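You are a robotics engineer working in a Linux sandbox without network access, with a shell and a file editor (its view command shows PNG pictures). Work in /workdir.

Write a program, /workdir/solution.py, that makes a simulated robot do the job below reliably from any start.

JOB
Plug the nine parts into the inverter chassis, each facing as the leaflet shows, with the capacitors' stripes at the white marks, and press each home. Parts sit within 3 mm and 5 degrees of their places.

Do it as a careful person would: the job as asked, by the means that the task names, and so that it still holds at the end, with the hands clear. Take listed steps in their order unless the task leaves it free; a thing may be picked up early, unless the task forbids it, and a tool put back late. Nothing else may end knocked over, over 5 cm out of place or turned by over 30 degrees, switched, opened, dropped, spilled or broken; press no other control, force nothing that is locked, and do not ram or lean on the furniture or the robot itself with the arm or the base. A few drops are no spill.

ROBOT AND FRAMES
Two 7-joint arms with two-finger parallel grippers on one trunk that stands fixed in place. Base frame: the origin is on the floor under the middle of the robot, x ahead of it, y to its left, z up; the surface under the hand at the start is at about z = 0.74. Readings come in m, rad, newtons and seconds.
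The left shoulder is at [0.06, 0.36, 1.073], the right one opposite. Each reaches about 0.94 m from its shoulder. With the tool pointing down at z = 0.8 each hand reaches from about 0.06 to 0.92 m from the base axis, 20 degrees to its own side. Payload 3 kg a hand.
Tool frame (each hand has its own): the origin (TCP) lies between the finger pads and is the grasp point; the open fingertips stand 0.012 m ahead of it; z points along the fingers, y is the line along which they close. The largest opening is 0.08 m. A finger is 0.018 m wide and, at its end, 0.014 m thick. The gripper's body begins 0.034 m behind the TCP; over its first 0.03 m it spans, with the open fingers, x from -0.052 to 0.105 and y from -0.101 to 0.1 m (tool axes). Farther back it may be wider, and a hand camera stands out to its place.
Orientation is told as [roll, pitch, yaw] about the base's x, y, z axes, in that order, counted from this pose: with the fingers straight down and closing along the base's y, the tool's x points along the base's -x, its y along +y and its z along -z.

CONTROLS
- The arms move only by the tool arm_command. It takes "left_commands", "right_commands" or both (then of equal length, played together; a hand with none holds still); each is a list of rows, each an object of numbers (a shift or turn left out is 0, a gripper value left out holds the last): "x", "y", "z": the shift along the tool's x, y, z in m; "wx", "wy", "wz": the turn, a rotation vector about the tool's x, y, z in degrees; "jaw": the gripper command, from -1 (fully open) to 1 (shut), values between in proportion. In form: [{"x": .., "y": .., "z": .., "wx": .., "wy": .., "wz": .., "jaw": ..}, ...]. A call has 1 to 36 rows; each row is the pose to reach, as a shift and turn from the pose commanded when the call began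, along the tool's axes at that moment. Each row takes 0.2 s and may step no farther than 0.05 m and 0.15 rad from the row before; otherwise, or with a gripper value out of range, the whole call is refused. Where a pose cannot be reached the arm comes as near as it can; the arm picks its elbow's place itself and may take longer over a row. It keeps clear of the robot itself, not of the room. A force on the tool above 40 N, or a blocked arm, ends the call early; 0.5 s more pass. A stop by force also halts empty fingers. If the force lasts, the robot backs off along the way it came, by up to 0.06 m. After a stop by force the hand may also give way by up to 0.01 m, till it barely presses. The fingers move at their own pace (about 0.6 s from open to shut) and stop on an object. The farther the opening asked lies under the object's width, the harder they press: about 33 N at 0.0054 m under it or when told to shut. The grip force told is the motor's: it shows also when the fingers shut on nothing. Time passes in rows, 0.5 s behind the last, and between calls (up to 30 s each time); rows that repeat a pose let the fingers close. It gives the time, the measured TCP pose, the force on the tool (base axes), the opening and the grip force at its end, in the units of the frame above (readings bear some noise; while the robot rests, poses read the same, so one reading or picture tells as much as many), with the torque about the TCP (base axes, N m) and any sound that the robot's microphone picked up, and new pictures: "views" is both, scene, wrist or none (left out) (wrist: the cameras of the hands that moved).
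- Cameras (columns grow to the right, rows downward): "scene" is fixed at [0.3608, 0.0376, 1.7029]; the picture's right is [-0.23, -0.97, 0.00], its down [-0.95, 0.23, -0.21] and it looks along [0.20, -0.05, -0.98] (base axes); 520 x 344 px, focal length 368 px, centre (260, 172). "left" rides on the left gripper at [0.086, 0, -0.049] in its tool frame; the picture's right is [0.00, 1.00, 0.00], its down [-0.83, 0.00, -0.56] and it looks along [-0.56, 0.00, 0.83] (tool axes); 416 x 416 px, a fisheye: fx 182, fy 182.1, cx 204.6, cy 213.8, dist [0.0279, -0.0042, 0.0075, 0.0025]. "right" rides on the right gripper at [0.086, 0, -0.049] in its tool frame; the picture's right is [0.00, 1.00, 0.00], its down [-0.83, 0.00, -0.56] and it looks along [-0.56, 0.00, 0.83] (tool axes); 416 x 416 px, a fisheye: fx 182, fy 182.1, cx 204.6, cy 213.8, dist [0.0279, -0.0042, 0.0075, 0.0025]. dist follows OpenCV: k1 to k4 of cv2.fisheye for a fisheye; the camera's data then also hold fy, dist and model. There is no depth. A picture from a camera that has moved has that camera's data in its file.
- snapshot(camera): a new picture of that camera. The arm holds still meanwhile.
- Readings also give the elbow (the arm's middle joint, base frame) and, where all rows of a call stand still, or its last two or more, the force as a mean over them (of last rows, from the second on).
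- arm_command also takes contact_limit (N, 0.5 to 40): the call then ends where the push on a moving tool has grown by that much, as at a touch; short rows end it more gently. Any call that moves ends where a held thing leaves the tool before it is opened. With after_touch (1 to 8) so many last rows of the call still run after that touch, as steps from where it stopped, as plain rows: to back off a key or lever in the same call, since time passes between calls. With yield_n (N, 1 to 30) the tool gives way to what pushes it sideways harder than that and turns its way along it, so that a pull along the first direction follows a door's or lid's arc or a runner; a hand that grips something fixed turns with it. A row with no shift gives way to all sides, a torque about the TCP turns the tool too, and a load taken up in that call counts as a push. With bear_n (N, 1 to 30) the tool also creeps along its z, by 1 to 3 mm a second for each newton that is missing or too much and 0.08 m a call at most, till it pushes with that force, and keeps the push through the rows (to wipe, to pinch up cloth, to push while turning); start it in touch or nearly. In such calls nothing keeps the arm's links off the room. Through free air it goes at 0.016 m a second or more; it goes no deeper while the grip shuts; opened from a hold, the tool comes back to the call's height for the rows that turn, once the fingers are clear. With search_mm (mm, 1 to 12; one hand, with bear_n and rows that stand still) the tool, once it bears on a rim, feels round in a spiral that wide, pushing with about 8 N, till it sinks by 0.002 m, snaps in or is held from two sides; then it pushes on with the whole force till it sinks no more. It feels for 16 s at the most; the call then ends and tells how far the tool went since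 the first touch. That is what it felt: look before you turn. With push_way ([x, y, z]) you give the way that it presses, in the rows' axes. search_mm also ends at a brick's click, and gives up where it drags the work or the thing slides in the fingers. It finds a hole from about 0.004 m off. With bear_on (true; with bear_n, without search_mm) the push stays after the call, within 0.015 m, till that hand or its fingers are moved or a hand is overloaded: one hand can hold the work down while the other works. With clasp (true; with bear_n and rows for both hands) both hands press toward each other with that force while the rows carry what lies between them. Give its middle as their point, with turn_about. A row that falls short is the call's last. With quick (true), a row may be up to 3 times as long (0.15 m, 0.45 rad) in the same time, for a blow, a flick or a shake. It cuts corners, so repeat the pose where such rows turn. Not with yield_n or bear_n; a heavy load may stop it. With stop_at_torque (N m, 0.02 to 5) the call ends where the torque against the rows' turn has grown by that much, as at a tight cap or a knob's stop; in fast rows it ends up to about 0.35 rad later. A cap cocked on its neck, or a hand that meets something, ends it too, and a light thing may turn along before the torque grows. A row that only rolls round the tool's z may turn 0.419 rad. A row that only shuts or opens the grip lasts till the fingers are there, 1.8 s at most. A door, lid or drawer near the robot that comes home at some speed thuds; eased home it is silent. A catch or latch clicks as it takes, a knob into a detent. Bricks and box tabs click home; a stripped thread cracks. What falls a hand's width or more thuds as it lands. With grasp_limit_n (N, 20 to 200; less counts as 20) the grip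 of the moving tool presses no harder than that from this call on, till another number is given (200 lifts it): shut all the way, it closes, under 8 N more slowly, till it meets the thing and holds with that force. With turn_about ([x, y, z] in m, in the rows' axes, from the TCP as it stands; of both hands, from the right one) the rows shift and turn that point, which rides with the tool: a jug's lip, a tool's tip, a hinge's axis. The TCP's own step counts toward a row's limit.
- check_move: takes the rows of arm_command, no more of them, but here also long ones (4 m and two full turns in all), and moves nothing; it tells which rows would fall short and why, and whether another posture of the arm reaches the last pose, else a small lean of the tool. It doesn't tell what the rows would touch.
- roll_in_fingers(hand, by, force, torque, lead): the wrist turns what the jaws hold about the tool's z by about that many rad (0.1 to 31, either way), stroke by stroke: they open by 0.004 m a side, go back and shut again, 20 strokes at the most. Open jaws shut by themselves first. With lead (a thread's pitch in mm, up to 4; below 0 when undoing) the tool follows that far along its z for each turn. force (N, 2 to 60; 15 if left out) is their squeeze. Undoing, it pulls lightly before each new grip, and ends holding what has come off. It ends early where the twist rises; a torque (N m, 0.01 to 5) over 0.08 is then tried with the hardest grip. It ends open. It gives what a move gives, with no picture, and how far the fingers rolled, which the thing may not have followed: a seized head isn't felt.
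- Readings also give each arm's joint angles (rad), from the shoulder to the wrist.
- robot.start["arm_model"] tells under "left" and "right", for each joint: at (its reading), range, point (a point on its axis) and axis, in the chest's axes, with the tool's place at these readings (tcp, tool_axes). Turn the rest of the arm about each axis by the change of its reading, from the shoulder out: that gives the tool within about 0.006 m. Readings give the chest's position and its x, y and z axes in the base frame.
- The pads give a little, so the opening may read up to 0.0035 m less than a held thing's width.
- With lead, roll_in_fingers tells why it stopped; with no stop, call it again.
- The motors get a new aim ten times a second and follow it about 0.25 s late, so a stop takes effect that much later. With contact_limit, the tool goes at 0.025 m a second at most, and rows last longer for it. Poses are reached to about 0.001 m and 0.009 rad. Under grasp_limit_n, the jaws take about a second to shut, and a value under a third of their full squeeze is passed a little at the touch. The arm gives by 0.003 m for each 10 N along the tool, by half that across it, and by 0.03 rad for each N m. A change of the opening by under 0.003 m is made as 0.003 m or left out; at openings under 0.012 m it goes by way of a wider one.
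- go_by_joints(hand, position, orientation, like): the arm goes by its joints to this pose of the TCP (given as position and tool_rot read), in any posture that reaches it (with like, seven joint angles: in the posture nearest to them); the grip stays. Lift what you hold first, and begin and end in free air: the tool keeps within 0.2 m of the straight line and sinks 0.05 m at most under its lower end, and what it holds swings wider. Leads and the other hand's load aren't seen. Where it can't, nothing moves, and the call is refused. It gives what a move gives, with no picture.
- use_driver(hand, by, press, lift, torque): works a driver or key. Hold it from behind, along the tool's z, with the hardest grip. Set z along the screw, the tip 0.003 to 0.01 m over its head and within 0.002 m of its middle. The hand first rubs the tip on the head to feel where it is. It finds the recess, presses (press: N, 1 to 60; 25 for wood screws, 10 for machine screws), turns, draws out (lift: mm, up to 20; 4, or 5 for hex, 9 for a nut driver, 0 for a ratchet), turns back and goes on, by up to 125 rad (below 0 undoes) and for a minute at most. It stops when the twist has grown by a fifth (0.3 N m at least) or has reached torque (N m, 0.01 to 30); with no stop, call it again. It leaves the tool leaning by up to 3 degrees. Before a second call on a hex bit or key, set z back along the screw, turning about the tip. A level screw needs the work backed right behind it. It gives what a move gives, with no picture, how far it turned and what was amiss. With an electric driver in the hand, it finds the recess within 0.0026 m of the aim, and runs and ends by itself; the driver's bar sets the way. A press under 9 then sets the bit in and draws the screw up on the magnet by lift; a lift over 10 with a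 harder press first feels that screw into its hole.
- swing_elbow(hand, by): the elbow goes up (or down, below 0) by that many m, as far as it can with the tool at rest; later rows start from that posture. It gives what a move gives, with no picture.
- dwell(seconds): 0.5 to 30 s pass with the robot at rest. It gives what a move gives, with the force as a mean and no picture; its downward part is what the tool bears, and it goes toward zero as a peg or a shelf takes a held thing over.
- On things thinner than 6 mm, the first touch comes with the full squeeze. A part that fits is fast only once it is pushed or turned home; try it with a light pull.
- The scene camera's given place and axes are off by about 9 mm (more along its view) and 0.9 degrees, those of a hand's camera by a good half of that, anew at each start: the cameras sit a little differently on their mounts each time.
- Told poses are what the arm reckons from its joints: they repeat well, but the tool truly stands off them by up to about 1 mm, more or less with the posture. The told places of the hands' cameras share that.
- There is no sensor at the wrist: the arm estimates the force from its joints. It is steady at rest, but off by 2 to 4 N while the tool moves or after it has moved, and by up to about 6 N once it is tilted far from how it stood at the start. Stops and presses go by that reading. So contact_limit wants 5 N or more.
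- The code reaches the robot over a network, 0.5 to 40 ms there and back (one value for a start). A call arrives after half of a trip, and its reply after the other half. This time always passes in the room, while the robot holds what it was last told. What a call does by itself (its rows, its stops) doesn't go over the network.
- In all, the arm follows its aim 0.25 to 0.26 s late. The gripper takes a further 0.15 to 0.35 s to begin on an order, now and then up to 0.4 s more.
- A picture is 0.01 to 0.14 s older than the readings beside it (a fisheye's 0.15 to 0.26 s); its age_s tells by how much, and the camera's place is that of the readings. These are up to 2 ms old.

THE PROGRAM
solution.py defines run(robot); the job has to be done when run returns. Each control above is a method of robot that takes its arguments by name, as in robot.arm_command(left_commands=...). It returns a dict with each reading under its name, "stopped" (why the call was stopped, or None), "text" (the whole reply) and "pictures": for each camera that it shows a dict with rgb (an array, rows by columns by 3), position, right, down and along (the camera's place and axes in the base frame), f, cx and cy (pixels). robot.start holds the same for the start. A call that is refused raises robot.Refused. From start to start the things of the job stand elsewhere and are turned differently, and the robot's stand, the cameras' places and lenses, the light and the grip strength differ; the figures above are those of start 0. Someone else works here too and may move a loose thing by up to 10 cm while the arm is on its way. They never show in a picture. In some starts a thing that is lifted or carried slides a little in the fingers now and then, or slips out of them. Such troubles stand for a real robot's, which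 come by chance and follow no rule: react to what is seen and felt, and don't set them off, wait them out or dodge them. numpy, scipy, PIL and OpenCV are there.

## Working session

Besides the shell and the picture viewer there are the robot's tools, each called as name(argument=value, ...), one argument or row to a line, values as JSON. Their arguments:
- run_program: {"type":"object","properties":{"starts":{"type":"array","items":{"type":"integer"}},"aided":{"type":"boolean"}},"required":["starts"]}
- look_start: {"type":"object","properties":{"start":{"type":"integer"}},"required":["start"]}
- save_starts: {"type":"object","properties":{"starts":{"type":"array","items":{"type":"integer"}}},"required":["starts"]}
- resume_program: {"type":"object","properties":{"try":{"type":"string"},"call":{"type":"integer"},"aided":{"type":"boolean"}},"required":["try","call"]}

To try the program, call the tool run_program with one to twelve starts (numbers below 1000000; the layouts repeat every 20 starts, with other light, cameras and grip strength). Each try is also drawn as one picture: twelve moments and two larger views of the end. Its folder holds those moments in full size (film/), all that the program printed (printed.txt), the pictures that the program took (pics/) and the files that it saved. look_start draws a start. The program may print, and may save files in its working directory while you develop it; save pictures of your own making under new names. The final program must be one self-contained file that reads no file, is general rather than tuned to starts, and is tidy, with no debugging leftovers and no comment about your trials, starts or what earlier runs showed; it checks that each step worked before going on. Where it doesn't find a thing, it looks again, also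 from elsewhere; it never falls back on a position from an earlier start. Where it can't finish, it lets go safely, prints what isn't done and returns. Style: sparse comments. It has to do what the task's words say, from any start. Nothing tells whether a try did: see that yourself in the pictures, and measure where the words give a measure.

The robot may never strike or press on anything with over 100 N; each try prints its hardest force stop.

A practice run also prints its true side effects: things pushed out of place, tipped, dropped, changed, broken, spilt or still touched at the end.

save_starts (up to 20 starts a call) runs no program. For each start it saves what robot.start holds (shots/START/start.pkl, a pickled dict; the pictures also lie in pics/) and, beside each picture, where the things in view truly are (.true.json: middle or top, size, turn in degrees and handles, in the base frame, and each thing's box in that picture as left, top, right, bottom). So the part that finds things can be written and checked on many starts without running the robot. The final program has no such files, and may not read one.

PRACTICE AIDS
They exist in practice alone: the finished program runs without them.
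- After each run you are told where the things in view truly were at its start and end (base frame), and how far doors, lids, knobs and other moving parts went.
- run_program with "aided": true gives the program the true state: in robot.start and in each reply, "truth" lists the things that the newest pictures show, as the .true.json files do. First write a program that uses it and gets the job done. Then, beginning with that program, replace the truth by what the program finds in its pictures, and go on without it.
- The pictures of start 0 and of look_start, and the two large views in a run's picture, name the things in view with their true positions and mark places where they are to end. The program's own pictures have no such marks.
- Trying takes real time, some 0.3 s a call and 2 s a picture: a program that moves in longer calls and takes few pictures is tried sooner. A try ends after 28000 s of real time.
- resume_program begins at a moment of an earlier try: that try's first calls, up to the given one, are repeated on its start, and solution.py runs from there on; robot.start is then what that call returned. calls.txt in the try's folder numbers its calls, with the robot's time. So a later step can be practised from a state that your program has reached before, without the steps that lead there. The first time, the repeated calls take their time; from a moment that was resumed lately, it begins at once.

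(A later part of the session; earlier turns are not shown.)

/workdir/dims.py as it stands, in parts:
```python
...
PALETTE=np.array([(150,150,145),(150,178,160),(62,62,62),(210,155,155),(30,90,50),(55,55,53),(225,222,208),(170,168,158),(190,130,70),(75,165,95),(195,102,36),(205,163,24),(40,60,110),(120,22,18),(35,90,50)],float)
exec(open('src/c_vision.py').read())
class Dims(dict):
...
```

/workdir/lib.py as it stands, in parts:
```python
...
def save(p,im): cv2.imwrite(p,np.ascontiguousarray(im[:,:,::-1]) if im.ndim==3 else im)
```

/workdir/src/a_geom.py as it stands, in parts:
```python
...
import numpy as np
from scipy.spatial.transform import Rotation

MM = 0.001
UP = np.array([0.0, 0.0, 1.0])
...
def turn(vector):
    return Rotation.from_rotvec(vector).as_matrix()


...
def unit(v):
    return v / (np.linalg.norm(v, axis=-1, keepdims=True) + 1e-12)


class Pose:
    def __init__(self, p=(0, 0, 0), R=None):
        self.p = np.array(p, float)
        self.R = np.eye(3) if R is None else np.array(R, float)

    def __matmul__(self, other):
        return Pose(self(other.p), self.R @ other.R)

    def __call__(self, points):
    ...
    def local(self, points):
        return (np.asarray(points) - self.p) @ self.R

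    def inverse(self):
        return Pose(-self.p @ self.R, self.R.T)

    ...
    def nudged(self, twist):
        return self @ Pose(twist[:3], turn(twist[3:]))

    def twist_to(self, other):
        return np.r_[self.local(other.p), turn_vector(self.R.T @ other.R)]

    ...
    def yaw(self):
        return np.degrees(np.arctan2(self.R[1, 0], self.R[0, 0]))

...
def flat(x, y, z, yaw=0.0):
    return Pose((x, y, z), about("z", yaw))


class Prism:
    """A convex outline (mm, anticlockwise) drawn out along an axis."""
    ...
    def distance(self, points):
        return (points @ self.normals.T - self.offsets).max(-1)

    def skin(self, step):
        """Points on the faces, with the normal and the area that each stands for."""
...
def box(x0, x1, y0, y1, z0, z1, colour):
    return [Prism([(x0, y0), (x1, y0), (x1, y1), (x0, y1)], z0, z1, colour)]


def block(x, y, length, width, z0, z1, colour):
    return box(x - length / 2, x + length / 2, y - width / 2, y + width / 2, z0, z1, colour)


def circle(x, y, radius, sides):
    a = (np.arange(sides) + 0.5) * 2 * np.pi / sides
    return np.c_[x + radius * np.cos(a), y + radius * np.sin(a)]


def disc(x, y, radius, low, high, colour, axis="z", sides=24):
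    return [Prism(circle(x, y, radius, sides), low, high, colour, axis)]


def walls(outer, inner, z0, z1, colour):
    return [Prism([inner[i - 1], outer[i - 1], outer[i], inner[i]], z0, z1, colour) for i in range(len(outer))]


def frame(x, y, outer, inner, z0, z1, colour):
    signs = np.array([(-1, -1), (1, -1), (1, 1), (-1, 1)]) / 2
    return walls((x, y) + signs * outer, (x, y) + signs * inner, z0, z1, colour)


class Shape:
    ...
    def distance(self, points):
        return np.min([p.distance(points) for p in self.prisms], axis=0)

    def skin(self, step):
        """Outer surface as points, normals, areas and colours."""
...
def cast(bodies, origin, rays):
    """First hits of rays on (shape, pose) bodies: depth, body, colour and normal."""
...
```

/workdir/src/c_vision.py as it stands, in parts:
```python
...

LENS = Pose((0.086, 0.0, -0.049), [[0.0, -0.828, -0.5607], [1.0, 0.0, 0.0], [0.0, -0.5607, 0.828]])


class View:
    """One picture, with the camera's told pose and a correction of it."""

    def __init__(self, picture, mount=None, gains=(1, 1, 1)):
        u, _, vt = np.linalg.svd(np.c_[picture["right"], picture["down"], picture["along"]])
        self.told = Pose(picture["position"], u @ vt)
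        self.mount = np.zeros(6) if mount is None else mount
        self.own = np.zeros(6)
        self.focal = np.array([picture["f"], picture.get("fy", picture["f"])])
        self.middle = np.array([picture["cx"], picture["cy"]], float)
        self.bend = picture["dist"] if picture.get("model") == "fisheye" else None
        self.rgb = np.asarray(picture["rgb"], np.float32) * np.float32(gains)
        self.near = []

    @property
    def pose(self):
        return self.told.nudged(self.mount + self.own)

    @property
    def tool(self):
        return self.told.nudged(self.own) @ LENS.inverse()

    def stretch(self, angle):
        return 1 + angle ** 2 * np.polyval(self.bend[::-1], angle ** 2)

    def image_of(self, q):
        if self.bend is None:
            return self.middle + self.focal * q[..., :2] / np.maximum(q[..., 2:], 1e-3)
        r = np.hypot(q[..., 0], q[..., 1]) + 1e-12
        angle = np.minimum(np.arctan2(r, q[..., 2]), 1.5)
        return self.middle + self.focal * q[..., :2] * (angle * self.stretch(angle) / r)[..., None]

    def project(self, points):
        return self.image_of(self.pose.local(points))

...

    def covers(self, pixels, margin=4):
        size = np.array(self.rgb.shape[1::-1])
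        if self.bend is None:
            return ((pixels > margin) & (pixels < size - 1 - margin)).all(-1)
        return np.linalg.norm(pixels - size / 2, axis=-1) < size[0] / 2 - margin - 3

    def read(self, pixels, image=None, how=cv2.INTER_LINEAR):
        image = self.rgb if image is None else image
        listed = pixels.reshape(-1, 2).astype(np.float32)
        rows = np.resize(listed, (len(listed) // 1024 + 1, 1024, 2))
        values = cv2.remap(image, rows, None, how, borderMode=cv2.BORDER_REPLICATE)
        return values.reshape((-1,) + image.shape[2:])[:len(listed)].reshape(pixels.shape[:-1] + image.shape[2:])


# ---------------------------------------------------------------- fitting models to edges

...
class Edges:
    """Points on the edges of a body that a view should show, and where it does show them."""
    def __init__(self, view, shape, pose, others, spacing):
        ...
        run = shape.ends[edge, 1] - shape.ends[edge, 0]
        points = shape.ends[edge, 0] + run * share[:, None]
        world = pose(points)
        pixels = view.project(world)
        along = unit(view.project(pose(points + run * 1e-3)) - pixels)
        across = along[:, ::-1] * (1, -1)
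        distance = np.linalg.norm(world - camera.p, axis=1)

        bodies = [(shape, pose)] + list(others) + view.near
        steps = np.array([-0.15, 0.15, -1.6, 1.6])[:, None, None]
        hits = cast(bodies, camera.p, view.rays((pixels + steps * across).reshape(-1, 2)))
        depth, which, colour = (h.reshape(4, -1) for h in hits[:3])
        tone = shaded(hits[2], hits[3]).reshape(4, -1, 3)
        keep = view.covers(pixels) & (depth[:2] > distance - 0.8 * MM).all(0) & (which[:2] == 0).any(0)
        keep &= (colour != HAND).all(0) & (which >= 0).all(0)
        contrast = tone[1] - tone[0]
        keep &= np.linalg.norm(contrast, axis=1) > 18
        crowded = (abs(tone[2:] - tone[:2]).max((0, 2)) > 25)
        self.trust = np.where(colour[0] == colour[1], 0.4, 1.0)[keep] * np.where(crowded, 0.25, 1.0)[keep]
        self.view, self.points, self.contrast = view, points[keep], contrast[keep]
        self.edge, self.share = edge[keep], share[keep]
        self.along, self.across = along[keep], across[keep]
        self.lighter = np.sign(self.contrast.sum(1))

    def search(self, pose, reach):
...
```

```bash
cd /workdir
cat > src/b_models.py <<'E'


# ---------------------------------------------------------------- the things and the hand (sizes in mm)

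HAND, TABLE, TRAY, PINK, BOARD, BLACK, WHITE, METAL, COPPER, GREEN, ORANGE, YELLOW, BLUE, RED = range(14)
PALETTE = np.array([(150, 150, 145), (150, 178, 160), (62, 62, 62), (210, 155, 155), (30, 90, 50), (55, 55, 53),
                    (225, 222, 208), (170, 168, 158), (190, 130, 70), (75, 165, 95), (195, 102, 36),
                    (205, 163, 24), (40, 60, 110), (120, 22, 18)], float)
TABLE_TOP = 0.74
BOARD_TOP = TABLE_TOP + 40.7 * MM


def clips(x, y, outer, inner, gap, z0, z1, colour):
    prisms = []
    for k in (-1, 1):
        prisms += block(x + k * (outer[0] + inner[0]) / 4, y, (outer[0] - inner[0]) / 2, outer[1], z0, z1, colour)
        for j in (-1, 1):
            prisms += block(x + k * (inner[0] + gap) / 4, y + j * (outer[1] + inner[1]) / 4,
                            (inner[0] - gap) / 2, (outer[1] - inner[1]) / 2, z0, z1, colour)
    return prisms


def capacitor_socket(x, y):
    return (walls(circle(x, y, 21.3, 24), circle(x, y, 18.1, 24), 0, 15, BLACK)
            + frame(x, y, (21, 31), (3.2, 14), 0, 6, BLACK) + box(x - 5.1, x + 5.1, y - 21.7, y - 18.8, 2, 15.3, WHITE))


def tray(nests):
    return Shape(block(0, 0, 179, 199, 0, 5, TRAY) + frame(0, 0, (180, 200), (175.6, 195.6), 0, 11, TRAY) + nests)


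CHASSIS = Shape(
    block(0, 0, 230, 150, -1.6, 0, BOARD) + block(0, 0, 226, 146, -40.7, -1.6, METAL)
    + frame(34, 48, (30, 22), (20.6, 12.6), 0, 8, BLACK) + frame(-8, -50, (38.7, 13.7), (32.5, 7), 0, 8, BLACK)
    + frame(8, -2, (42.7, 11), (36.5, 4.8), 0, 8, BLACK) + frame(74, -2, (42.7, 11), (36.5, 4.8), 0, 8, BLACK)
    + frame(88, 48, (35.4, 15), (29.4, 8.6), 0, 9, ORANGE) + frame(-88, -52, (25.2, 14.8), (19.2, 8.6), 0, 9, GREEN)
    + capacitor_socket(-82, 46) + capacitor_socket(-24, 46)
    + block(-72, -6, 56, 19.6, 0, 4.6, BLACK) + clips(-72, -6, (56, 19.6), (51.6, 15.2), 30, 4.6, 15, COPPER)
    + sum((block(56 + 14 * k, -50, 10, 15, 0, 4, BLACK) for k in range(4)), []))
MODULE_TRAY = tray(
    frame(-40, 60, (37.5, 29), (22, 14), 5, 14.7, PINK) + frame(40, 60, (45.6, 25), (30, 10), 5, 14.7, PINK)
    + frame(-40, 0, (53, 21.5), (37, 6), 5, 14.7, PINK) + frame(40, 0, (53, 21.5), (37, 6), 5, 14.7, PINK)
    + frame(0, -60, (49.3, 24), (33.3, 8.3), 5, 14.7, PINK))
CAPACITOR_TRAY = tray(
    frame(-38, 50, (19.3, 29.3), (3.5, 15), 5, 12, PINK) + frame(38, 50, (19.3, 29.3), (3.5, 15), 5, 12, PINK)
    + frame(-42, -45, (35.7, 25.9), (19.4, 8.8), 5, 15, PINK)
    + block(30, -46, 58.5, 22.5, 5, 13.2, PINK) + clips(30, -46, (58.5, 22.5), (54, 15), 31.2, 13.2, 18, PINK))
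BENCH = Shape(block(0, 0, 4000, 4000, -10, 0, TABLE)), flat(0.5, 0, TABLE_TOP)


class Kind:
    """A sort of part. A pinch is a pair of faces: azimuth, x, y, width, length, lower and upper edge."""

    def __init__(self, prisms, colour, pinches):
        self.shape, self.colour, self.pinches = Shape(prisms), colour, pinches
        points, _, areas, _ = self.shape.skin(3 * MM)
        middle = np.average(points, axis=0, weights=areas)
        planes = ConvexHull(self.shape.corners).equations
        normals, heights = planes[:, :3], -planes[:, :3] @ middle - planes[:, 3]
        self.rests, self.steady = [], []
        for down in normals[np.argsort(normals[:, 2])]:
            if any(-rest[2] @ down > 0.995 for rest in self.rests):
                continue
            rest = aligning(-down, UP)
            plumbs = np.r_[[-UP], np.c_[circle(0, 0, 0.1, 8), -np.ones(8)]] @ rest
            holds = normals[(plumbs @ normals.T / heights).argmax(1)] @ down > 0.999
            if holds[0] or down[2] < -0.999:
                self.rests.append(rest)
            if holds.all():
                self.steady.append(rest)


def terminal_block(poles, length, plug, colour):
    prisms = block(0, 0, length, 16, 8, 28, colour) + block(0, 0, plug, 8.2, 0, 8, colour)
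    for x in (np.arange(poles) - (poles - 1) / 2) * 10.2:
        prisms += disc(x, 0, 3, 28, 28.1, METAL, sides=10) + box(x - 3, x + 3, -8.1, -8, 14.3, 21.5, BLACK)
    return Kind(prisms, colour, [(90, 0, 0, 16, length, 8, 28), (0, 0, 0, length, 16, 8, 28)])


FUSE = Kind(disc(0, 0, 6.7, -13.5, 13.5, WHITE, "x", 16) + disc(0, 0, 7, 13.5, 25.5, METAL, "x", 16)
            + disc(0, 0, 7, -25.5, -13.5, METAL, "x", 16), WHITE, [(90, 0, 0, 13.2, 26, -4, 2)])
GREEN_BLOCK = terminal_block(2, 22, 18.8, GREEN)
ORANGE_BLOCK = terminal_block(3, 32.5, 29, ORANGE)
MODULE = Kind(block(0, 0, 56, 32, 12, 13.5, BLUE) + block(0, 0, 32, 6.7, 0, 7, BLACK)
              + block(0, 0, 40, 13.5, 7, 12, BLACK) + box(-16, 8, -11, 11, 13.5, 24.6, METAL)
              + box(18, 26, -7, 7, 13.5, 20, WHITE), BLUE,
              [(90, -4, 0, 21.8, 24, 14, 24.6), (0, 0, 0, 56, 32, 9, 15), (90, 0, 0, 32, 56, 9, 15)])
CARD = Kind(box(-22, 22, 3.3, 4.9, 13, 47, RED) + block(0, 0, 36, 4.4, 0, 8, BLACK)
            + box(-22, 22, -4.5, 4.9, 8, 13, BLACK) + box(-19, 2.5, -6, 3.3, 30.5, 44.5, BLACK)
            + box(7, 17.3, -0.7, 3.3, 34.5, 42, WHITE) + box(-4, 8.5, 1.3, 3.3, 18.5, 22.5, BLACK), RED,
            [(90, -8.25, -0.55, 10.9, 21.5, 30.5, 44.5), (0, 0, 4.1, 44, 6, 13, 47)])
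RELAY = Kind(block(0, 0, 28.5, 21.6, 7, 41, YELLOW) + block(-9, 0, 2, 12, 0, 7, YELLOW)
             + block(9, 0, 2, 12, 0, 7, YELLOW), YELLOW, [(90, 0, 0, 21.6, 28.5, 8, 41), (0, 0, 0, 28.5, 21.6, 8, 41)])
CAPACITOR = Kind(disc(0, 0, 17.2, 5, 50, BLUE) + disc(0, 0, 12, 50, 50.1, METAL)
                 + block(0, -5, 2.5, 2.5, 0, 5, METAL) + block(0, 5, 2.5, 2.5, 0, 5, METAL)
                 + box(-7.1, 7.1, -17.7, -15, 12, 48, WHITE) + box(-5.5, 5.5, -16, -13, 50, 50.2, WHITE), BLUE,
                 [(azimuth, 0, 0, 34.6, 8, 5, 50) for azimuth in range(0, 180, 15)])

# In the leaflet's order: name, kind, tray, place in the tray, place on the chassis.
LEAFLET = [
    ("fuse", FUSE, CAPACITOR_TRAY, (30, -46, 20), (-72, -6, 11.3)),
    ("green terminal block", GREEN_BLOCK, CAPACITOR_TRAY, (-42, -45, 7), (-88, -52, 0)),
    ("orange terminal block", ORANGE_BLOCK, MODULE_TRAY, (40, 60, 7), (88, 48, 0)),
    ("control module", MODULE, MODULE_TRAY, (0, -60, 7), (-8, -50, 0)),
    ("first driver card", CARD, MODULE_TRAY, (-40, 0, 7), (8, -2, 0)),
    ("second driver card", CARD, MODULE_TRAY, (40, 0, 7), (74, -2, 0)),
    ("relay", RELAY, MODULE_TRAY, (-40, 60, 7), (34, 48, 0)),
    ("first capacitor", CAPACITOR, CAPACITOR_TRAY, (38, 50, 7), (-82, 46, 0)),
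    ("second capacitor", CAPACITOR, CAPACITOR_TRAY, (-38, 50, 7), (-24, 46, 0))]


def fingers(opening, extra=0.0):
    prisms = []
    for k in (1, -1):
        for half, outline in ((9, [(0, -6), (13.5, -6), (13.5, 12), (0, 12)]),
                              (10.5, [(9, -36), (26, -36), (26, -27), (13.5, -6), (4, -6)])):
            outline = np.array(outline, float)
            outline += np.sign(outline - outline.mean(0)) * extra + (opening / MM / 2, 0)
            prisms.append(Prism((outline * (k, 1))[::k], -half - extra, half + extra, HAND, "x"))
    return prisms


PALM = block(0, 0, 60, 210, -100, -32, HAND)
HOUSING = Shape([Prism([(-100, -52), (-44, -52), (-34, -30), (-34, 30), (-44, 94), (-64, 105), (-100, 105)],
                       -101, 101, HAND, "y")] + disc(0, 0, 62, -270, -100, HAND, sides=8))
E
python3 - <<'E'
import re
s=open('/workdir/src/a_geom.py').read()
s=s.replace("from scipy.spatial.transform import Rotation","from scipy.spatial import ConvexHull\nfrom scipy.spatial.transform import Rotation")
s=s.replace('''class Pose:''','''def aligning(a, b):
    """The shortest turn that takes direction a to direction b."""
    axis = np.cross(a, b)
    if np.linalg.norm(axis) < 1e-6:
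        axis = np.cross(a, np.eye(3)[np.argmin(abs(a))])
    return turn(unit(axis) * np.arccos(np.clip(a @ b, -1, 1)))


class Pose:''',1)
open('/workdir/src/a_geom.py','w').write(s)
E
cat > /tmp/t.py <<'E'
import time; t=time.time()
exec(open('src/a_geom.py').read()+open('src/b_models.py').read())
print(time.time()-t)
for n in 'FUSE GREEN_BLOCK ORANGE_BLOCK MODULE CARD RELAY CAPACITOR'.split():
    k=globals()[n]; print(n,[int(round(Pose(R=r).tilt)) for r in k.rests],[int(round(Pose(R=r).tilt)) for r in k.steady])
for p in fingers(0.02)+HOUSING.prisms: print(p.distance(p.centre))
E
python3 /tmp/t.py
```

```text
0.42457127571105957
FUSE [0, 22, 22, 45, 45, 67, 67, 90, 90, 90, 90, 112, 112, 135, 135, 157, 157, 180] [0, 22, 22, 45, 45, 67, 67, 90, 90, 90, 90, 112, 112, 135, 135, 157, 157, 180]
GREEN_BLOCK [0, 89, 90, 90, 90, 178] [0, 89, 90, 90, 90, 178]
ORANGE_BLOCK [0, 89, 90, 90, 90, 178] [0, 89, 90, 90, 90, 178]
MODULE [0, 43, 43, 90, 90, 90, 90, 114, 114, 180] [0, 43, 43, 114, 114, 180]
CARD [0, 86, 90, 90, 90, 165] [86, 90, 90, 90]
RELAY [0, 90, 90, 90, 90, 180] [0, 90, 90, 90, 90, 180]
CAPACITOR [0, 18, 18, 24, 24, 25, 25, 25, 25, 25, 25, 90, 90, 90, 90, 90, 90, 90, 90, 90, 90, 90, 90, 90, 90, 90, 90, 90, 90, 90, 90, 178] [18, 18, 90, 90, 90, 90, 90, 90, 90, 90, 90, 90, 90, 90, 178]
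-0.006749999999999624
-0.006395594182534849
-0.006749999999999624
-0.006395594182534849
-0.025908851277919125
-0.057280531015698556
```

```bash
cd /workdir; python3 - <<'E'
s=open('src/c_vision.py').read()
s=s.replace('''    def __init__(self, picture, mount=None, gains=(1, 1, 1)):
        u, _, vt = np.linalg.svd(np.c_[picture["right"], picture["down"], picture["along"]])
        self.told = Pose(picture["position"], u @ vt)
        self.mount = np.zeros(6) if mount is None else mount
        self.own = np.zeros(6)
        self.focal = np.array([picture["f"], picture.get("fy", picture["f"])])
        self.middle = np.array([picture["cx"], picture["cy"]], float)
        self.bend = picture["dist"] if picture.get("model") == "fisheye" else None
        self.rgb = np.asarray(picture["rgb"], np.float32) * np.float32(gains)
        self.near = []
''','''    def __init__(self, picture, mount, hand):
        u, _, vt = np.linalg.svd(np.c_[picture["right"], picture["down"], picture["along"]])
        self.told, self.mount, self.own = Pose(picture["position"], u @ vt), mount, np.zeros(6)
        self.focal = np.array([picture["f"], picture["fy"]])
        self.middle = np.array([picture["cx"], picture["cy"]], float)
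        self.bend = np.array(picture["dist"], float)
        self.rgb = np.array(picture["rgb"], np.float32)
        self.hand = hand
''')
s=s.replace('''    @property
    def tool(self):
        return self.told.nudged(self.own) @ LENS.inverse()

''','')
s=s.replace('''        if self.bend is None:
            return self.middle + self.focal * q[..., :2] / np.maximum(q[..., 2:], 1e-3)
''','')
s=s.replace('''        if self.bend is None:
            return unit(np.c_[m, np.ones(len(m))]) @ self.pose.R.T
''','')
s=s.replace('''        if self.bend is None:
            return ((pixels > margin) & (pixels < size - 1 - margin)).all(-1)
''','')
s=s.replace('''    def covers(self, pixels, margin=4):''','''    def covers(self, pixels):''').replace("size[0] / 2 - margin - 3","size[0] / 2 - 8")
s=s.replace('''        return 1 + angle ** 2 * np.polyval(self.bend[::-1], angle ** 2)''','''        square = angle * angle
        k1, k2, k3, k4 = self.bend.tolist()
        return 1 + square * (k1 + square * (k2 + square * (k3 + square * k4)))''')
a=s.index("    def read(self, pixels"); b=s.index("# ---------------------------------------------------------------- fitting")
s=s[:a]+'''    def read(self, pixels, how=cv2.INTER_LINEAR):
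        listed = pixels.reshape(-1, 2).astype(np.float32)
        rows = np.resize(listed, (len(listed) // 1024 + 1, 1024, 2))
        values = cv2.remap(self.rgb, rows, None, how, borderMode=cv2.BORDER_REPLICATE)
        return values.reshape(-1, 3)[:len(listed)].reshape(pixels.shape[:-1] + (3,))

    def balance(self, bodies):
        """Scales the colours so that the bare table has its palette colour."""
        pixels = np.mgrid[:self.rgb.shape[1]:7, :self.rgb.shape[0]:7].reshape(2, -1).T.astype(float)
        rays = self.rays(pixels)
        depth, _, colour, _ = cast(bodies + [self.hand], self.pose.p, rays)
        x, y, _ = (self.pose.p + rays * depth[:, None]).T
        samples = self.read(pixels[(colour == TABLE) & self.covers(pixels) & (x > 0.25) & (x < 0.78) & (abs(y) < 0.7)])
        if len(samples) > 20:
            tints = unit(samples)
            misfit = np.linalg.norm(tints - np.median(tints, axis=0), axis=1)
            self.rgb *= PALETTE[TABLE] / np.median(samples[misfit <= np.median(misfit)], axis=0)
        return self


# ---------------------------------------------------------------- searching by colour

HUES = np.array([[0.707, -0.707, 0.0], [0.408, 0.408, -0.816]]).T
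SHADES = np.array([0.4, 0.25, 0.3, 0.3, 0.4, 0.45, 0.25, 0.4, 0.35, 0.3, 0.3, 0.3, 0.4, 0.45])


def colour_fit(rgb):
    """Log likelihood of each palette colour, in sun or shade."""
    light = np.maximum(rgb.mean(-1, keepdims=True), 0) + 6
    ratio = light / (PALETTE.mean(1) + 6)
    chroma, hues = np.linalg.norm(PALETTE @ HUES, axis=1) * ratio, unit(PALETTE @ HUES + 1e-6)
    grain = 2.5 + 0.025 * light
    along, across = rgb @ HUES @ hues.T - 0.9 * chroma, rgb @ HUES @ (hues[:, ::-1] * (1, -1)).T
    lengthwise, crosswise = grain + 0.22 * chroma, grain + 0.1 * chroma
    misfit = (along / lengthwise) ** 2 + (across / crosswise) ** 2 + ((np.log(ratio) + 0.12) / SHADES) ** 2
    return np.logaddexp(-0.5 * misfit - np.log(lengthwise * crosswise * SHADES / grain ** 2 / 0.3), -4.5)


class Evidence:
    """How much better each colour explains the pixels round a place than the known bodies do."""

    def __init__(self, view, bodies, centre, radius, most=110):
        self.view, self.camera = view, view.pose
        half = min(1.3 * view.focal[0] * radius / np.linalg.norm(centre - self.camera.p), 208)
        self.size = min(most, int(2 * half) + 2)
        self.step = 2 * half / self.size
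        self.corner = np.clip(view.project(centre), half, 416 - half) - half
        pixels = self.corner + np.indices((self.size, self.size)).transpose(1, 2, 0) * self.step
        self.rays = view.rays(pixels.reshape(-1, 2))
        self.depth, _, colour, _ = cast(bodies + [view.hand], self.camera.p, self.rays)
        fits = colour_fit(view.read(pixels))
        classes = colour.reshape(self.size, -1, 1) == np.arange(len(PALETTE))
        nearby = ndimage.maximum_filter(classes, (3, 3, 1))
        gain = fits - np.where(nearby, fits, -9).max(2, keepdims=True)
        blind = nearby[..., HAND] | ~view.covers(pixels)
        blind[[0, -1]] = blind[:, [0, -1]] = True
        gain[blind] = 0
        self.gain, self.blind = gain.reshape(-1, len(PALETTE)), blind.ravel()

    def cells(self, q):
        cell = np.clip((self.view.image_of(q) - self.corner) / self.step + 0.5, 0, self.size - 1).astype(int)
        return cell[..., 0] * self.size + cell[..., 1]

    def score(self, skin, places, turns):
        """Summed gain of a coloured skin at each of many poses."""
        points, normals, areas, colours = skin
        places, turns = np.float32(self.camera.local(places)), np.float32(turns.transpose(0, 2, 1) @ self.camera.R)
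        q = np.float32(points) @ turns + places[:, None]
        distance = np.sqrt(np.einsum("npk,npk->np", q, q))
        shown = np.maximum(-np.einsum("npk,npk->np", np.float32(normals) @ turns, q), 0) / distance ** 3
        cells = self.cells(q)
        shown *= self.depth[cells] > distance - 2 * MM
        return (shown * self.gain[cells, colours]) @ areas * self.view.focal[0] ** 2

    def gains(self, shape, pose):
        """The gain of each pixel that a body at this pose would fill."""
        depth, _, colour, _ = cast([(shape, pose)], self.camera.p, self.rays)
        filled = (depth < 9) & (depth < self.depth + MM) & ~self.blind
        return self.gain[filled, colour[filled]] * self.step ** 2


def climb(evidence, skin, poses, spread, axes=np.eye(3), keep=5, rounds=8):
    """The best few unlike poses among those given, each improved by random steps along the axes."""
    middle = skin[0].mean(0)
    skin = (skin[0] - middle,) + skin[1:]

    def judge(places, turns):
        some = 200000 // len(skin[0])
        return np.concatenate([sum(e.score(skin, places[k:k + some], turns[k:k + some]) for e in evidence)
                               for k in range(0, len(places), some)])

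    places, turns = poses[0] + poses[1] @ middle, poses[1]
    scores, found = judge(places, turns), []
    dice = np.random.default_rng(0)
    while len(found) < keep and scores.max() > -np.inf:
        place, facing = places[scores.argmax()], turns[scores.argmax()]
        scores[((turns * facing).sum((1, 2)) > 2.6) & (np.linalg.norm(places - place, axis=1) < 0.05)] = -np.inf
        for k in range(rounds):
            steps = dice.normal(size=(48, 6)) * spread * 0.75 ** k * (dice.random((48, 6)) < 0.7)
            steps[0] = 0
            tried = place + steps[:, :3] @ axes.T, turn(steps[:, 3:] @ axes.T) @ facing
            merits = judge(*tried)
            place, facing = (t[merits.argmax()] for t in tried)
        found.append((merits.max(), Pose(place - facing @ middle, facing)))
    return [pose for _, pose in sorted(found, key=lambda f: -f[0])]


'''+s[b:]
s=s.replace("LENS = Pose((0.086, 0.0, -0.049), [[0.0, -0.828, -0.5607], [1.0, 0.0, 0.0], [0.0, -0.5607, 0.828]])\n\n\n","")
s=s.replace("list(others) + view.near","others + [view.hand]")
s=s.replace("        self.edge, self.share = edge[keep], share[keep]\n","        self.edge, self.share = edge[keep], share[keep]  # DEV\n")
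s+='''

def spreads(shift, degrees):
    return np.r_[np.broadcast_to(shift, 3) * MM, np.radians(np.broadcast_to(degrees, 3))] + 1e-7


def fit(shape, start, views, others, spread, reaches=(3, 2, 1.5), axes=None, calibrate=False):
    """The pose near start whose edges lie on those in the views, and the share of edges that are seen there.

    The spread tells how far the pose may be off, along the body's axes or the given ones. To calibrate,
    the views' common mount and their own poses are corrected as well.
    """
    frame_turn = np.kron(np.eye(2), np.eye(3) if axes is None else axes.T @ start.R)
    belief = np.r_[spread, 0.5]
    if calibrate:
        belief = np.r_[belief, spreads(5, 0.6), np.tile(spreads(0.4, 0.06), len(views))]
    stiffness = np.diag(belief ** -2)
    stiffness[:6, :6] = frame_turn.T @ stiffness[:6, :6] @ frame_turn
    spacing = 2.0 if shape.radius < 0.06 else 4.0
    pose, bloom, support = start, 0.0, 0.0
    for reach in reaches:
        edges = [Edges(view, shape, pose, others, spacing) for view in views]
        seen = [(k, e) for k, e in enumerate(edges) if len(e.points) > 2]
        if not seen:
            return start, 0.0
        for _, e in seen:
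            e.search(pose, reach)
        for scale in (0.7, 0.5):
            state = np.r_[start.twist_to(pose), bloom]
            if calibrate:
                state = np.r_[state, views[0].mount, np.concatenate([view.own for view in views])]
            normal, pull = stiffness.copy(), -stiffness @ state
            for k, e in seen:
                misses = e.misses(pose) + bloom * e.lighter
                slopes = np.zeros((len(misses), len(state)))
                slopes[:, :6], camera = e.slopes(pose)
                slopes[:, 6] = e.lighter
                if calibrate:
                    slopes[:, 7:13] = slopes[:, 13 + 6 * k:19 + 6 * k] = camera
                weights = e.weights(misses, reach * scale) / 0.7 ** 2
                normal += slopes.T @ (slopes * weights[:, None])
                pull -= slopes.T @ (weights * misses)
            step = np.linalg.solve(normal, pull)
            pose, bloom = pose.nudged(step[:6]), bloom + step[6]
            if calibrate:
                views[0].mount += step[7:13]
                for view, own in zip(views, step[13:].reshape(-1, 6)):
                    view.own += own
        support = (sum(e.weights(e.misses(pose) + bloom * e.lighter, 1.5).sum() for _, e in seen)
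                   / sum(e.trust.sum() for _, e in seen))
    return pose, support
'''
open('src/c_vision.py','w').write(s)
s=open('src/a_geom.py').read()
s=s.replace("from scipy.spatial import ConvexHull","from scipy import ndimage\nfrom scipy.spatial import ConvexHull")
open('src/a_geom.py','w').write(s)
E
cat > src/d_scene.py <<'E'


# ---------------------------------------------------------------- what stands where

AREA_CORNER, AREA_SIZE, CELL = np.array([0.14, -0.8]), np.array([0.96, 1.7]), 4 * MM
GRID = AREA_CORNER + (np.indices((AREA_SIZE / CELL).round().astype(int)).transpose(1, 2, 0) + 0.5) * CELL


def outline_points(prisms, step):
    ends = Shape(prisms).ends
    return np.concatenate([np.linspace(a, b, int(np.linalg.norm(b - a) / step) + 2) for a, b in ends])


SPARE = 5 * MM
FINGER_POINTS = np.unique(np.r_[outline_points(fingers(2 * SPARE)[:2], 3 * MM),
                                outline_points(block(0, 5, 18, 10, 11.9, 12, HAND), 3 * MM)].round(4), axis=0)
HOUSING_POINTS = np.r_[outline_points(HOUSING.prisms, 12 * MM), HOUSING.skin(14 * MM)[0]]
HOUSING_POINTS = HOUSING_POINTS[(HOUSING_POINTS[:, 2] > -0.07) | (np.arange(len(HOUSING_POINTS)) % 4 == 0)]


class Relief:
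    """The height of everything on the table, by the millimetre."""

    def __init__(self, bodies, clutter):
        self.exact = cv2.resize(clutter + np.float32(TABLE_TOP), None, fx=CELL / MM, fy=CELL / MM)
        known = np.zeros_like(self.exact)
        for corners in sorted((pose(p.corners) for shape, pose in bodies for p in shape.prisms),
                              key=lambda c: c[:, 2].max()):
            cv2.fillConvexPoly(known, cv2.convexHull(np.int32(self.cells(corners)[:, ::-1])), corners[:, 2].max())
        self.exact = np.maximum(self.exact, known)
        self.near, self.wide = (cv2.dilate(self.exact, np.ones((n, n), np.uint8)) for n in (5, 15))

    def cells(self, points):
        return np.clip((points[..., :2] - AREA_CORNER) / MM, 0, np.array(self.exact.shape) - 1).astype(int)

    def gaps(self, heights, points):
        cells = self.cells(points)
        return (points[..., 2] - heights[cells[..., 0], cells[..., 1]]).min(-1)

    def clearance(self, places, turns, widths):
        """How far the hand, open round a thing of some width, stays above everything, at each of many poses."""
        found = []
        for k in range(0, len(places), 400):
            p, across = places[k:k + 400, None], turns[k:k + 400].transpose(0, 2, 1)
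            finger = FINGER_POINTS + widths[k:k + 400, None, None] * (0, 0.5, 0)
            found.append(np.min([self.gaps(self.near, p + finger @ across),
                                 self.gaps(self.near, p + finger * (1, -1, 1) @ across),
                                 self.gaps(self.wide, p + HOUSING_POINTS @ across) - MM], axis=0))
        return np.concatenate(found + [[]])


class Thing:
    """Something whose seat is its pose on a base: a tray, the chassis, a hand or nothing."""

    def __init__(self, name, shape, colour):
        self.name, self.shape, self.colour = name, shape, colour
        self.base = self.seat = None

    @property
    def known(self):
        return self.seat is not None and (not isinstance(self.base, Thing) or self.base.known)

    @property
    def pose(self):
        return self.seat if self.base is None else self.base.pose @ self.seat

    @property
    def centre(self):
        return self.pose(self.shape.centre)

    def put(self, pose, base=None):
        self.base, self.seat = base, pose if base is None else base.pose.inverse() @ pose


class Part(Thing):
    def __init__(self, name, kind, holder, nest, socket):
        super().__init__(name, kind.shape, kind.colour)
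        self.kind, self.holder = kind, holder
        self.nest, self.socket = Pose(np.array(nest) * MM), Pose(np.array(socket) * MM)
        self.base, self.seat = holder, self.nest


def spun(centres, turns, offsets, yaws, middle):
    """Poses with their middle at each centre and offset, in each attitude and at each yaw."""
    shifts = np.array([(x, y, 0) for x in offsets for y in offsets]) * MM
    spots = (np.reshape(centres, (-1, 1, 3)) + shifts).reshape(-1, 3)
    turns = (turn(np.radians(yaws)[:, None] * UP)[:, None] @ np.array(turns)).reshape(-1, 3, 3)
    return (spots[:, None] - turns @ middle).reshape(-1, 3), np.tile(turns, (len(spots), 1, 1))


class Scene:
    def __init__(self):
        self.chassis = Thing("chassis", CHASSIS, BOARD)
        trays = {CAPACITOR_TRAY: Thing("capacitor tray", CAPACITOR_TRAY, TRAY),
                 MODULE_TRAY: Thing("module tray", MODULE_TRAY, TRAY)}
        self.trays = list(trays.values())
        self.parts = [Part(name, kind, trays[shape], nest, socket) for name, kind, shape, nest, socket in LEAFLET]
        self.clutter = np.zeros(GRID.shape[:2], np.float32)

    def things(self, without=()):
        return [t for t in [self.chassis] + self.trays + self.parts if t.known and t not in without]

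    def bodies(self, *without):
        return [(t.shape, t.pose) for t in self.things(without)] + [BENCH]

    def relief(self, *without):
        return Relief(self.bodies(*without)[:-1], self.clutter)

    def load(self, base):
        return [part for part in self.parts if part.base is base]

    def map_clutter(self, views):
        """Takes each large patch that no view shows as table for an obstacle, rising from its edge."""
        bodies, spots = self.bodies(), np.c_[GRID.reshape(-1, 2), np.full(GRID.size // 2, TABLE_TOP)]
        bare = Relief(bodies[:-1], 0 * self.clutter).wide[2::4, 2::4].ravel() > TABLE_TOP + MM
        for view in views:
            pixels = view.project(spots)
            fits = colour_fit(view.read(pixels))
            bare |= (view.covers(pixels) & (np.linalg.norm(spots - view.pose.p, axis=1) < 0.6)
                     & (fits[:, TABLE] > fits[:, [HAND, WHITE, METAL]].max(1) + 2))
        covered = ~ndimage.binary_opening(bare.reshape(self.clutter.shape), np.ones((5, 5)))
        covered = ndimage.binary_opening(covered, np.ones((17, 17)))
        inside = ndimage.distance_transform_edt(covered) * CELL
        self.clutter = np.float32(np.clip(1.5 * inside - 0.03, 0.02, 0.28) * covered)

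    def seeds(self, evidence, colours, heights, blur, count):
        """Places where the pictures show these colours and nothing known explains them."""
        spots = np.dstack([GRID, heights + 0 * self.clutter])
        total = np.zeros(self.clutter.shape)
        for e in evidence:
            q = e.camera.local(spots)
            cells, distance = e.cells(q), np.linalg.norm(q, axis=2)
            total += np.maximum(e.gain[cells][..., colours].max(2), -1) * (e.depth[cells] > distance) / distance
        total = ndimage.gaussian_filter(total * (self.clutter < 0.05), blur / CELL)
        peaks = (total == ndimage.maximum_filter(total, int(4 * blur / CELL) + 3)) & (total > 0)
        return spots[peaks][np.argsort(-total[peaks])[:count]]

    def wide_evidence(self, views, *without):
        bodies = self.bodies(*without)
        return [Evidence(view, bodies, view.pose(UP * 0.1), 1.0, 190) for view in views]

    def find_base(self, base, views):
        """Searches the views for the chassis or a tray, flat on the table."""
        load = self.load(base)
        base.seat = None
        level = BOARD_TOP if base is self.chassis else TABLE_TOP
        evidence = self.wide_evidence(views)
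        centres = self.seeds(evidence, [base.colour, PINK], level + 6 * MM, 0.04, 2) - 6 * MM * UP
        skins = [base.shape.skin(9 * MM)] + [(part.seat(s[0]), s[1] @ part.seat.R.T) + s[2:]
                                             for part in load for s in [part.shape.skin(12 * MM)]]
        skin = [np.concatenate(column) for column in zip(*skins)]
        skin = tuple(column[skin[1][:, 2] > 0.5] for column in skin)
        if len(centres):
            poses = spun(centres, [np.eye(3)], range(-20, 21, 10), np.arange(0, 360, 9), np.zeros(3))
            base.put(climb(evidence, skin, poses, spreads((7, 7, 0), (0, 0, 4)), keep=6)[0])
        return base.known

    def track_base(self, base, views, shift=(2, 2, 0.7), degrees=(0.15, 0.15, 1.5), reaches=(3, 2, 1.5)):
        pose, support = fit(base.shape, base.pose, views, self.bodies(base), spreads(shift, degrees), reaches)
        return pose, support
E
cat > dev.py <<'E'
import glob,pickle,json,time,os,sys
exec(''.join(open(f).read() for f in sorted(glob.glob('/workdir/src/[a-y]_*.py'))))
from lib import save
def truth_of(n):
    T={}
    for c in('scene','left','right'):
        for t in json.load(open(f'/workdir/shots/{n}/pics/000_{c}.true.json'))['things']: T[(t['name'],tuple(t['centre']))]=t
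    return list(T.values())
def overlay(v,sh,pose,others,size=350,pad=1.15,gamma=.7):
    e=Edges(v,sh,pose,others,1.5); px=v.project(pose(e.points)); al=v.project(pose(sh.corners)); c=(al.min(0)+al.max(0))/2; h=np.ptp(al,axis=0).max()/2*pad; s=size/2/h
    M=np.array([[s,0,size/2-s*c[0]],[0,s,size/2-s*c[1]]]); im=cv2.warpAffine(v.rgb,M,(size,size),flags=cv2.INTER_CUBIC)
    im=np.clip(255*(np.maximum(im,0)/np.percentile(im,99.5))**gamma,0,255).astype(np.uint8)
    for p in px@M[:,:2].T+M[:,2]: cv2.circle(im,(int(round(p[0])),int(round(p[1]))),1 if size>500 else 0,(0,255,255),-1)
    return im
def sheet(path,ims,cols):
    ims=list(ims)
    while len(ims)%cols: ims.append(np.zeros_like(ims[0]))
    save(path,np.vstack([np.hstack(ims[r:r+cols]) for r in range(0,len(ims),cols)]))
wrap=lambda a:(a+180)%360-180
E
cat > /tmp/t.py <<'E'
exec(open('/workdir/dev.py').read())
DOWN=np.diag([-1.,1,-1])
ims=[]
for n in map(int,sys.argv[1:]):
    s=pickle.load(open(f'shots/{n}/start.pkl','rb')); sc=Scene(); t=time.time()
    vs=[View(s['pictures'][h],np.zeros(6),(Shape(fingers(.08,2)+PALM),Pose(s[h+'_position'],DOWN))).balance(sc.bodies()) for h in('left','right')]
    T=truth_of(n); out=''
    for b in [sc.chassis]+sc.trays:
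        sc.find_base(b,vs); tt=[x for x in T if b.name in x['name']]
        if tt: out+=' %s %s %.1f'%(b.name[:3],((b.pose.p-tt[0]['centre'])[:2]*1000).round(),wrap(b.pose.yaw-tt[0]['yaw']))
    sc.map_clutter(vs)
    print(n,out,'%.1fs'%(time.time()-t))
    r=sc.relief().exact[::4,::4][::-1,::-1]; ims.append(cv2.applyColorMap(np.uint8(np.clip((r-.74)*2500,0,255)),cv2.COLORMAP_JET)[:,:,::-1])
sheet('v/a.png',ims,4)
E
python3 /tmp/t.py $(seq 0 19)
```

```text
0  cha [2. 2.] -3.2 cap [ 7. -2.] -1.0 mod [-6.  5.] -0.5 1.5s
1  cha [ 2. -3.] -0.1 cap [ 2. -8.] -0.0 mod [-2.  3.] -0.2 1.3s
2  cha [-4.  6.] 0.8 cap [-4.  5.] -0.4 mod [-2.  0.] 0.2 1.2s
3  cha [-7. -5.] 0.2 cap [-5.  2.] 0.3 mod [-6. -3.] 0.1 1.3s
4  cha [-3. 10.] 3.7 cap [  1. -10.] -1.6 mod [-0.  3.] -0.5 1.2s
5  cha [ 2. -5.] 0.6 cap [ 4. -3.] -0.8 mod [-2. -4.] -1.1 1.3s
6  cha [-6.  3.] 2.6 cap [-5. -0.] 0.3 mod [-1. -2.] 0.2 1.2s
7  cha [-1.  2.] -0.1 mod [ -2. 481.] -178.0 1.3s
8  cha [0. 7.] 0.9 cap [   3. -475.] 179.6 mod [  8. 484.] 179.6 1.2s
9  cha [-5. -1.] 0.5 cap [-5.  2.] 1.1 mod [-2. -0.] 2.5 1.3s
10  cha [0. 5.] -2.0 cap [1. 0.] 2.3 mod [-2. -2.] -0.1 1.2s
11  cha [ 1. -2.] 0.2 cap [ 0. -7.] -0.9 mod [ 2. -6.] -0.1 1.2s
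12  cha [15.  6.] -0.3 cap [9. 0.] -1.3 mod [-2.  0.] -0.1 1.2s
13  cha [-5.  2.] -1.1 cap [   2. -480.] 180.0 mod [  4. 484.] -179.5 1.3s
14  cha [-3. -9.] 0.3 cap [ -5. -10.] -0.4 mod [-1. -1.] 0.3 1.3s
15  cha [-12.  -3.] -1.0 cap [-12.  -6.] -1.1 mod [ 9. -2.] -0.1 1.2s
16  cha [-0.  5.] 0.4 cap [2. 5.] -0.2 mod [ 5. -5.] 0.5 1.2s
17  cha [-0.  4.] -0.3 cap [1. 3.] -1.2 mod [-2. -0.] 1.1 1.2s
18  cha [4. 6.] -0.3 cap [6. 1.] -0.1 1.3s
19  cha [-6.  0.] -0.2 cap [-5. -5.] -0.7 mod [-7.  2.] 0.3 1.3s
```

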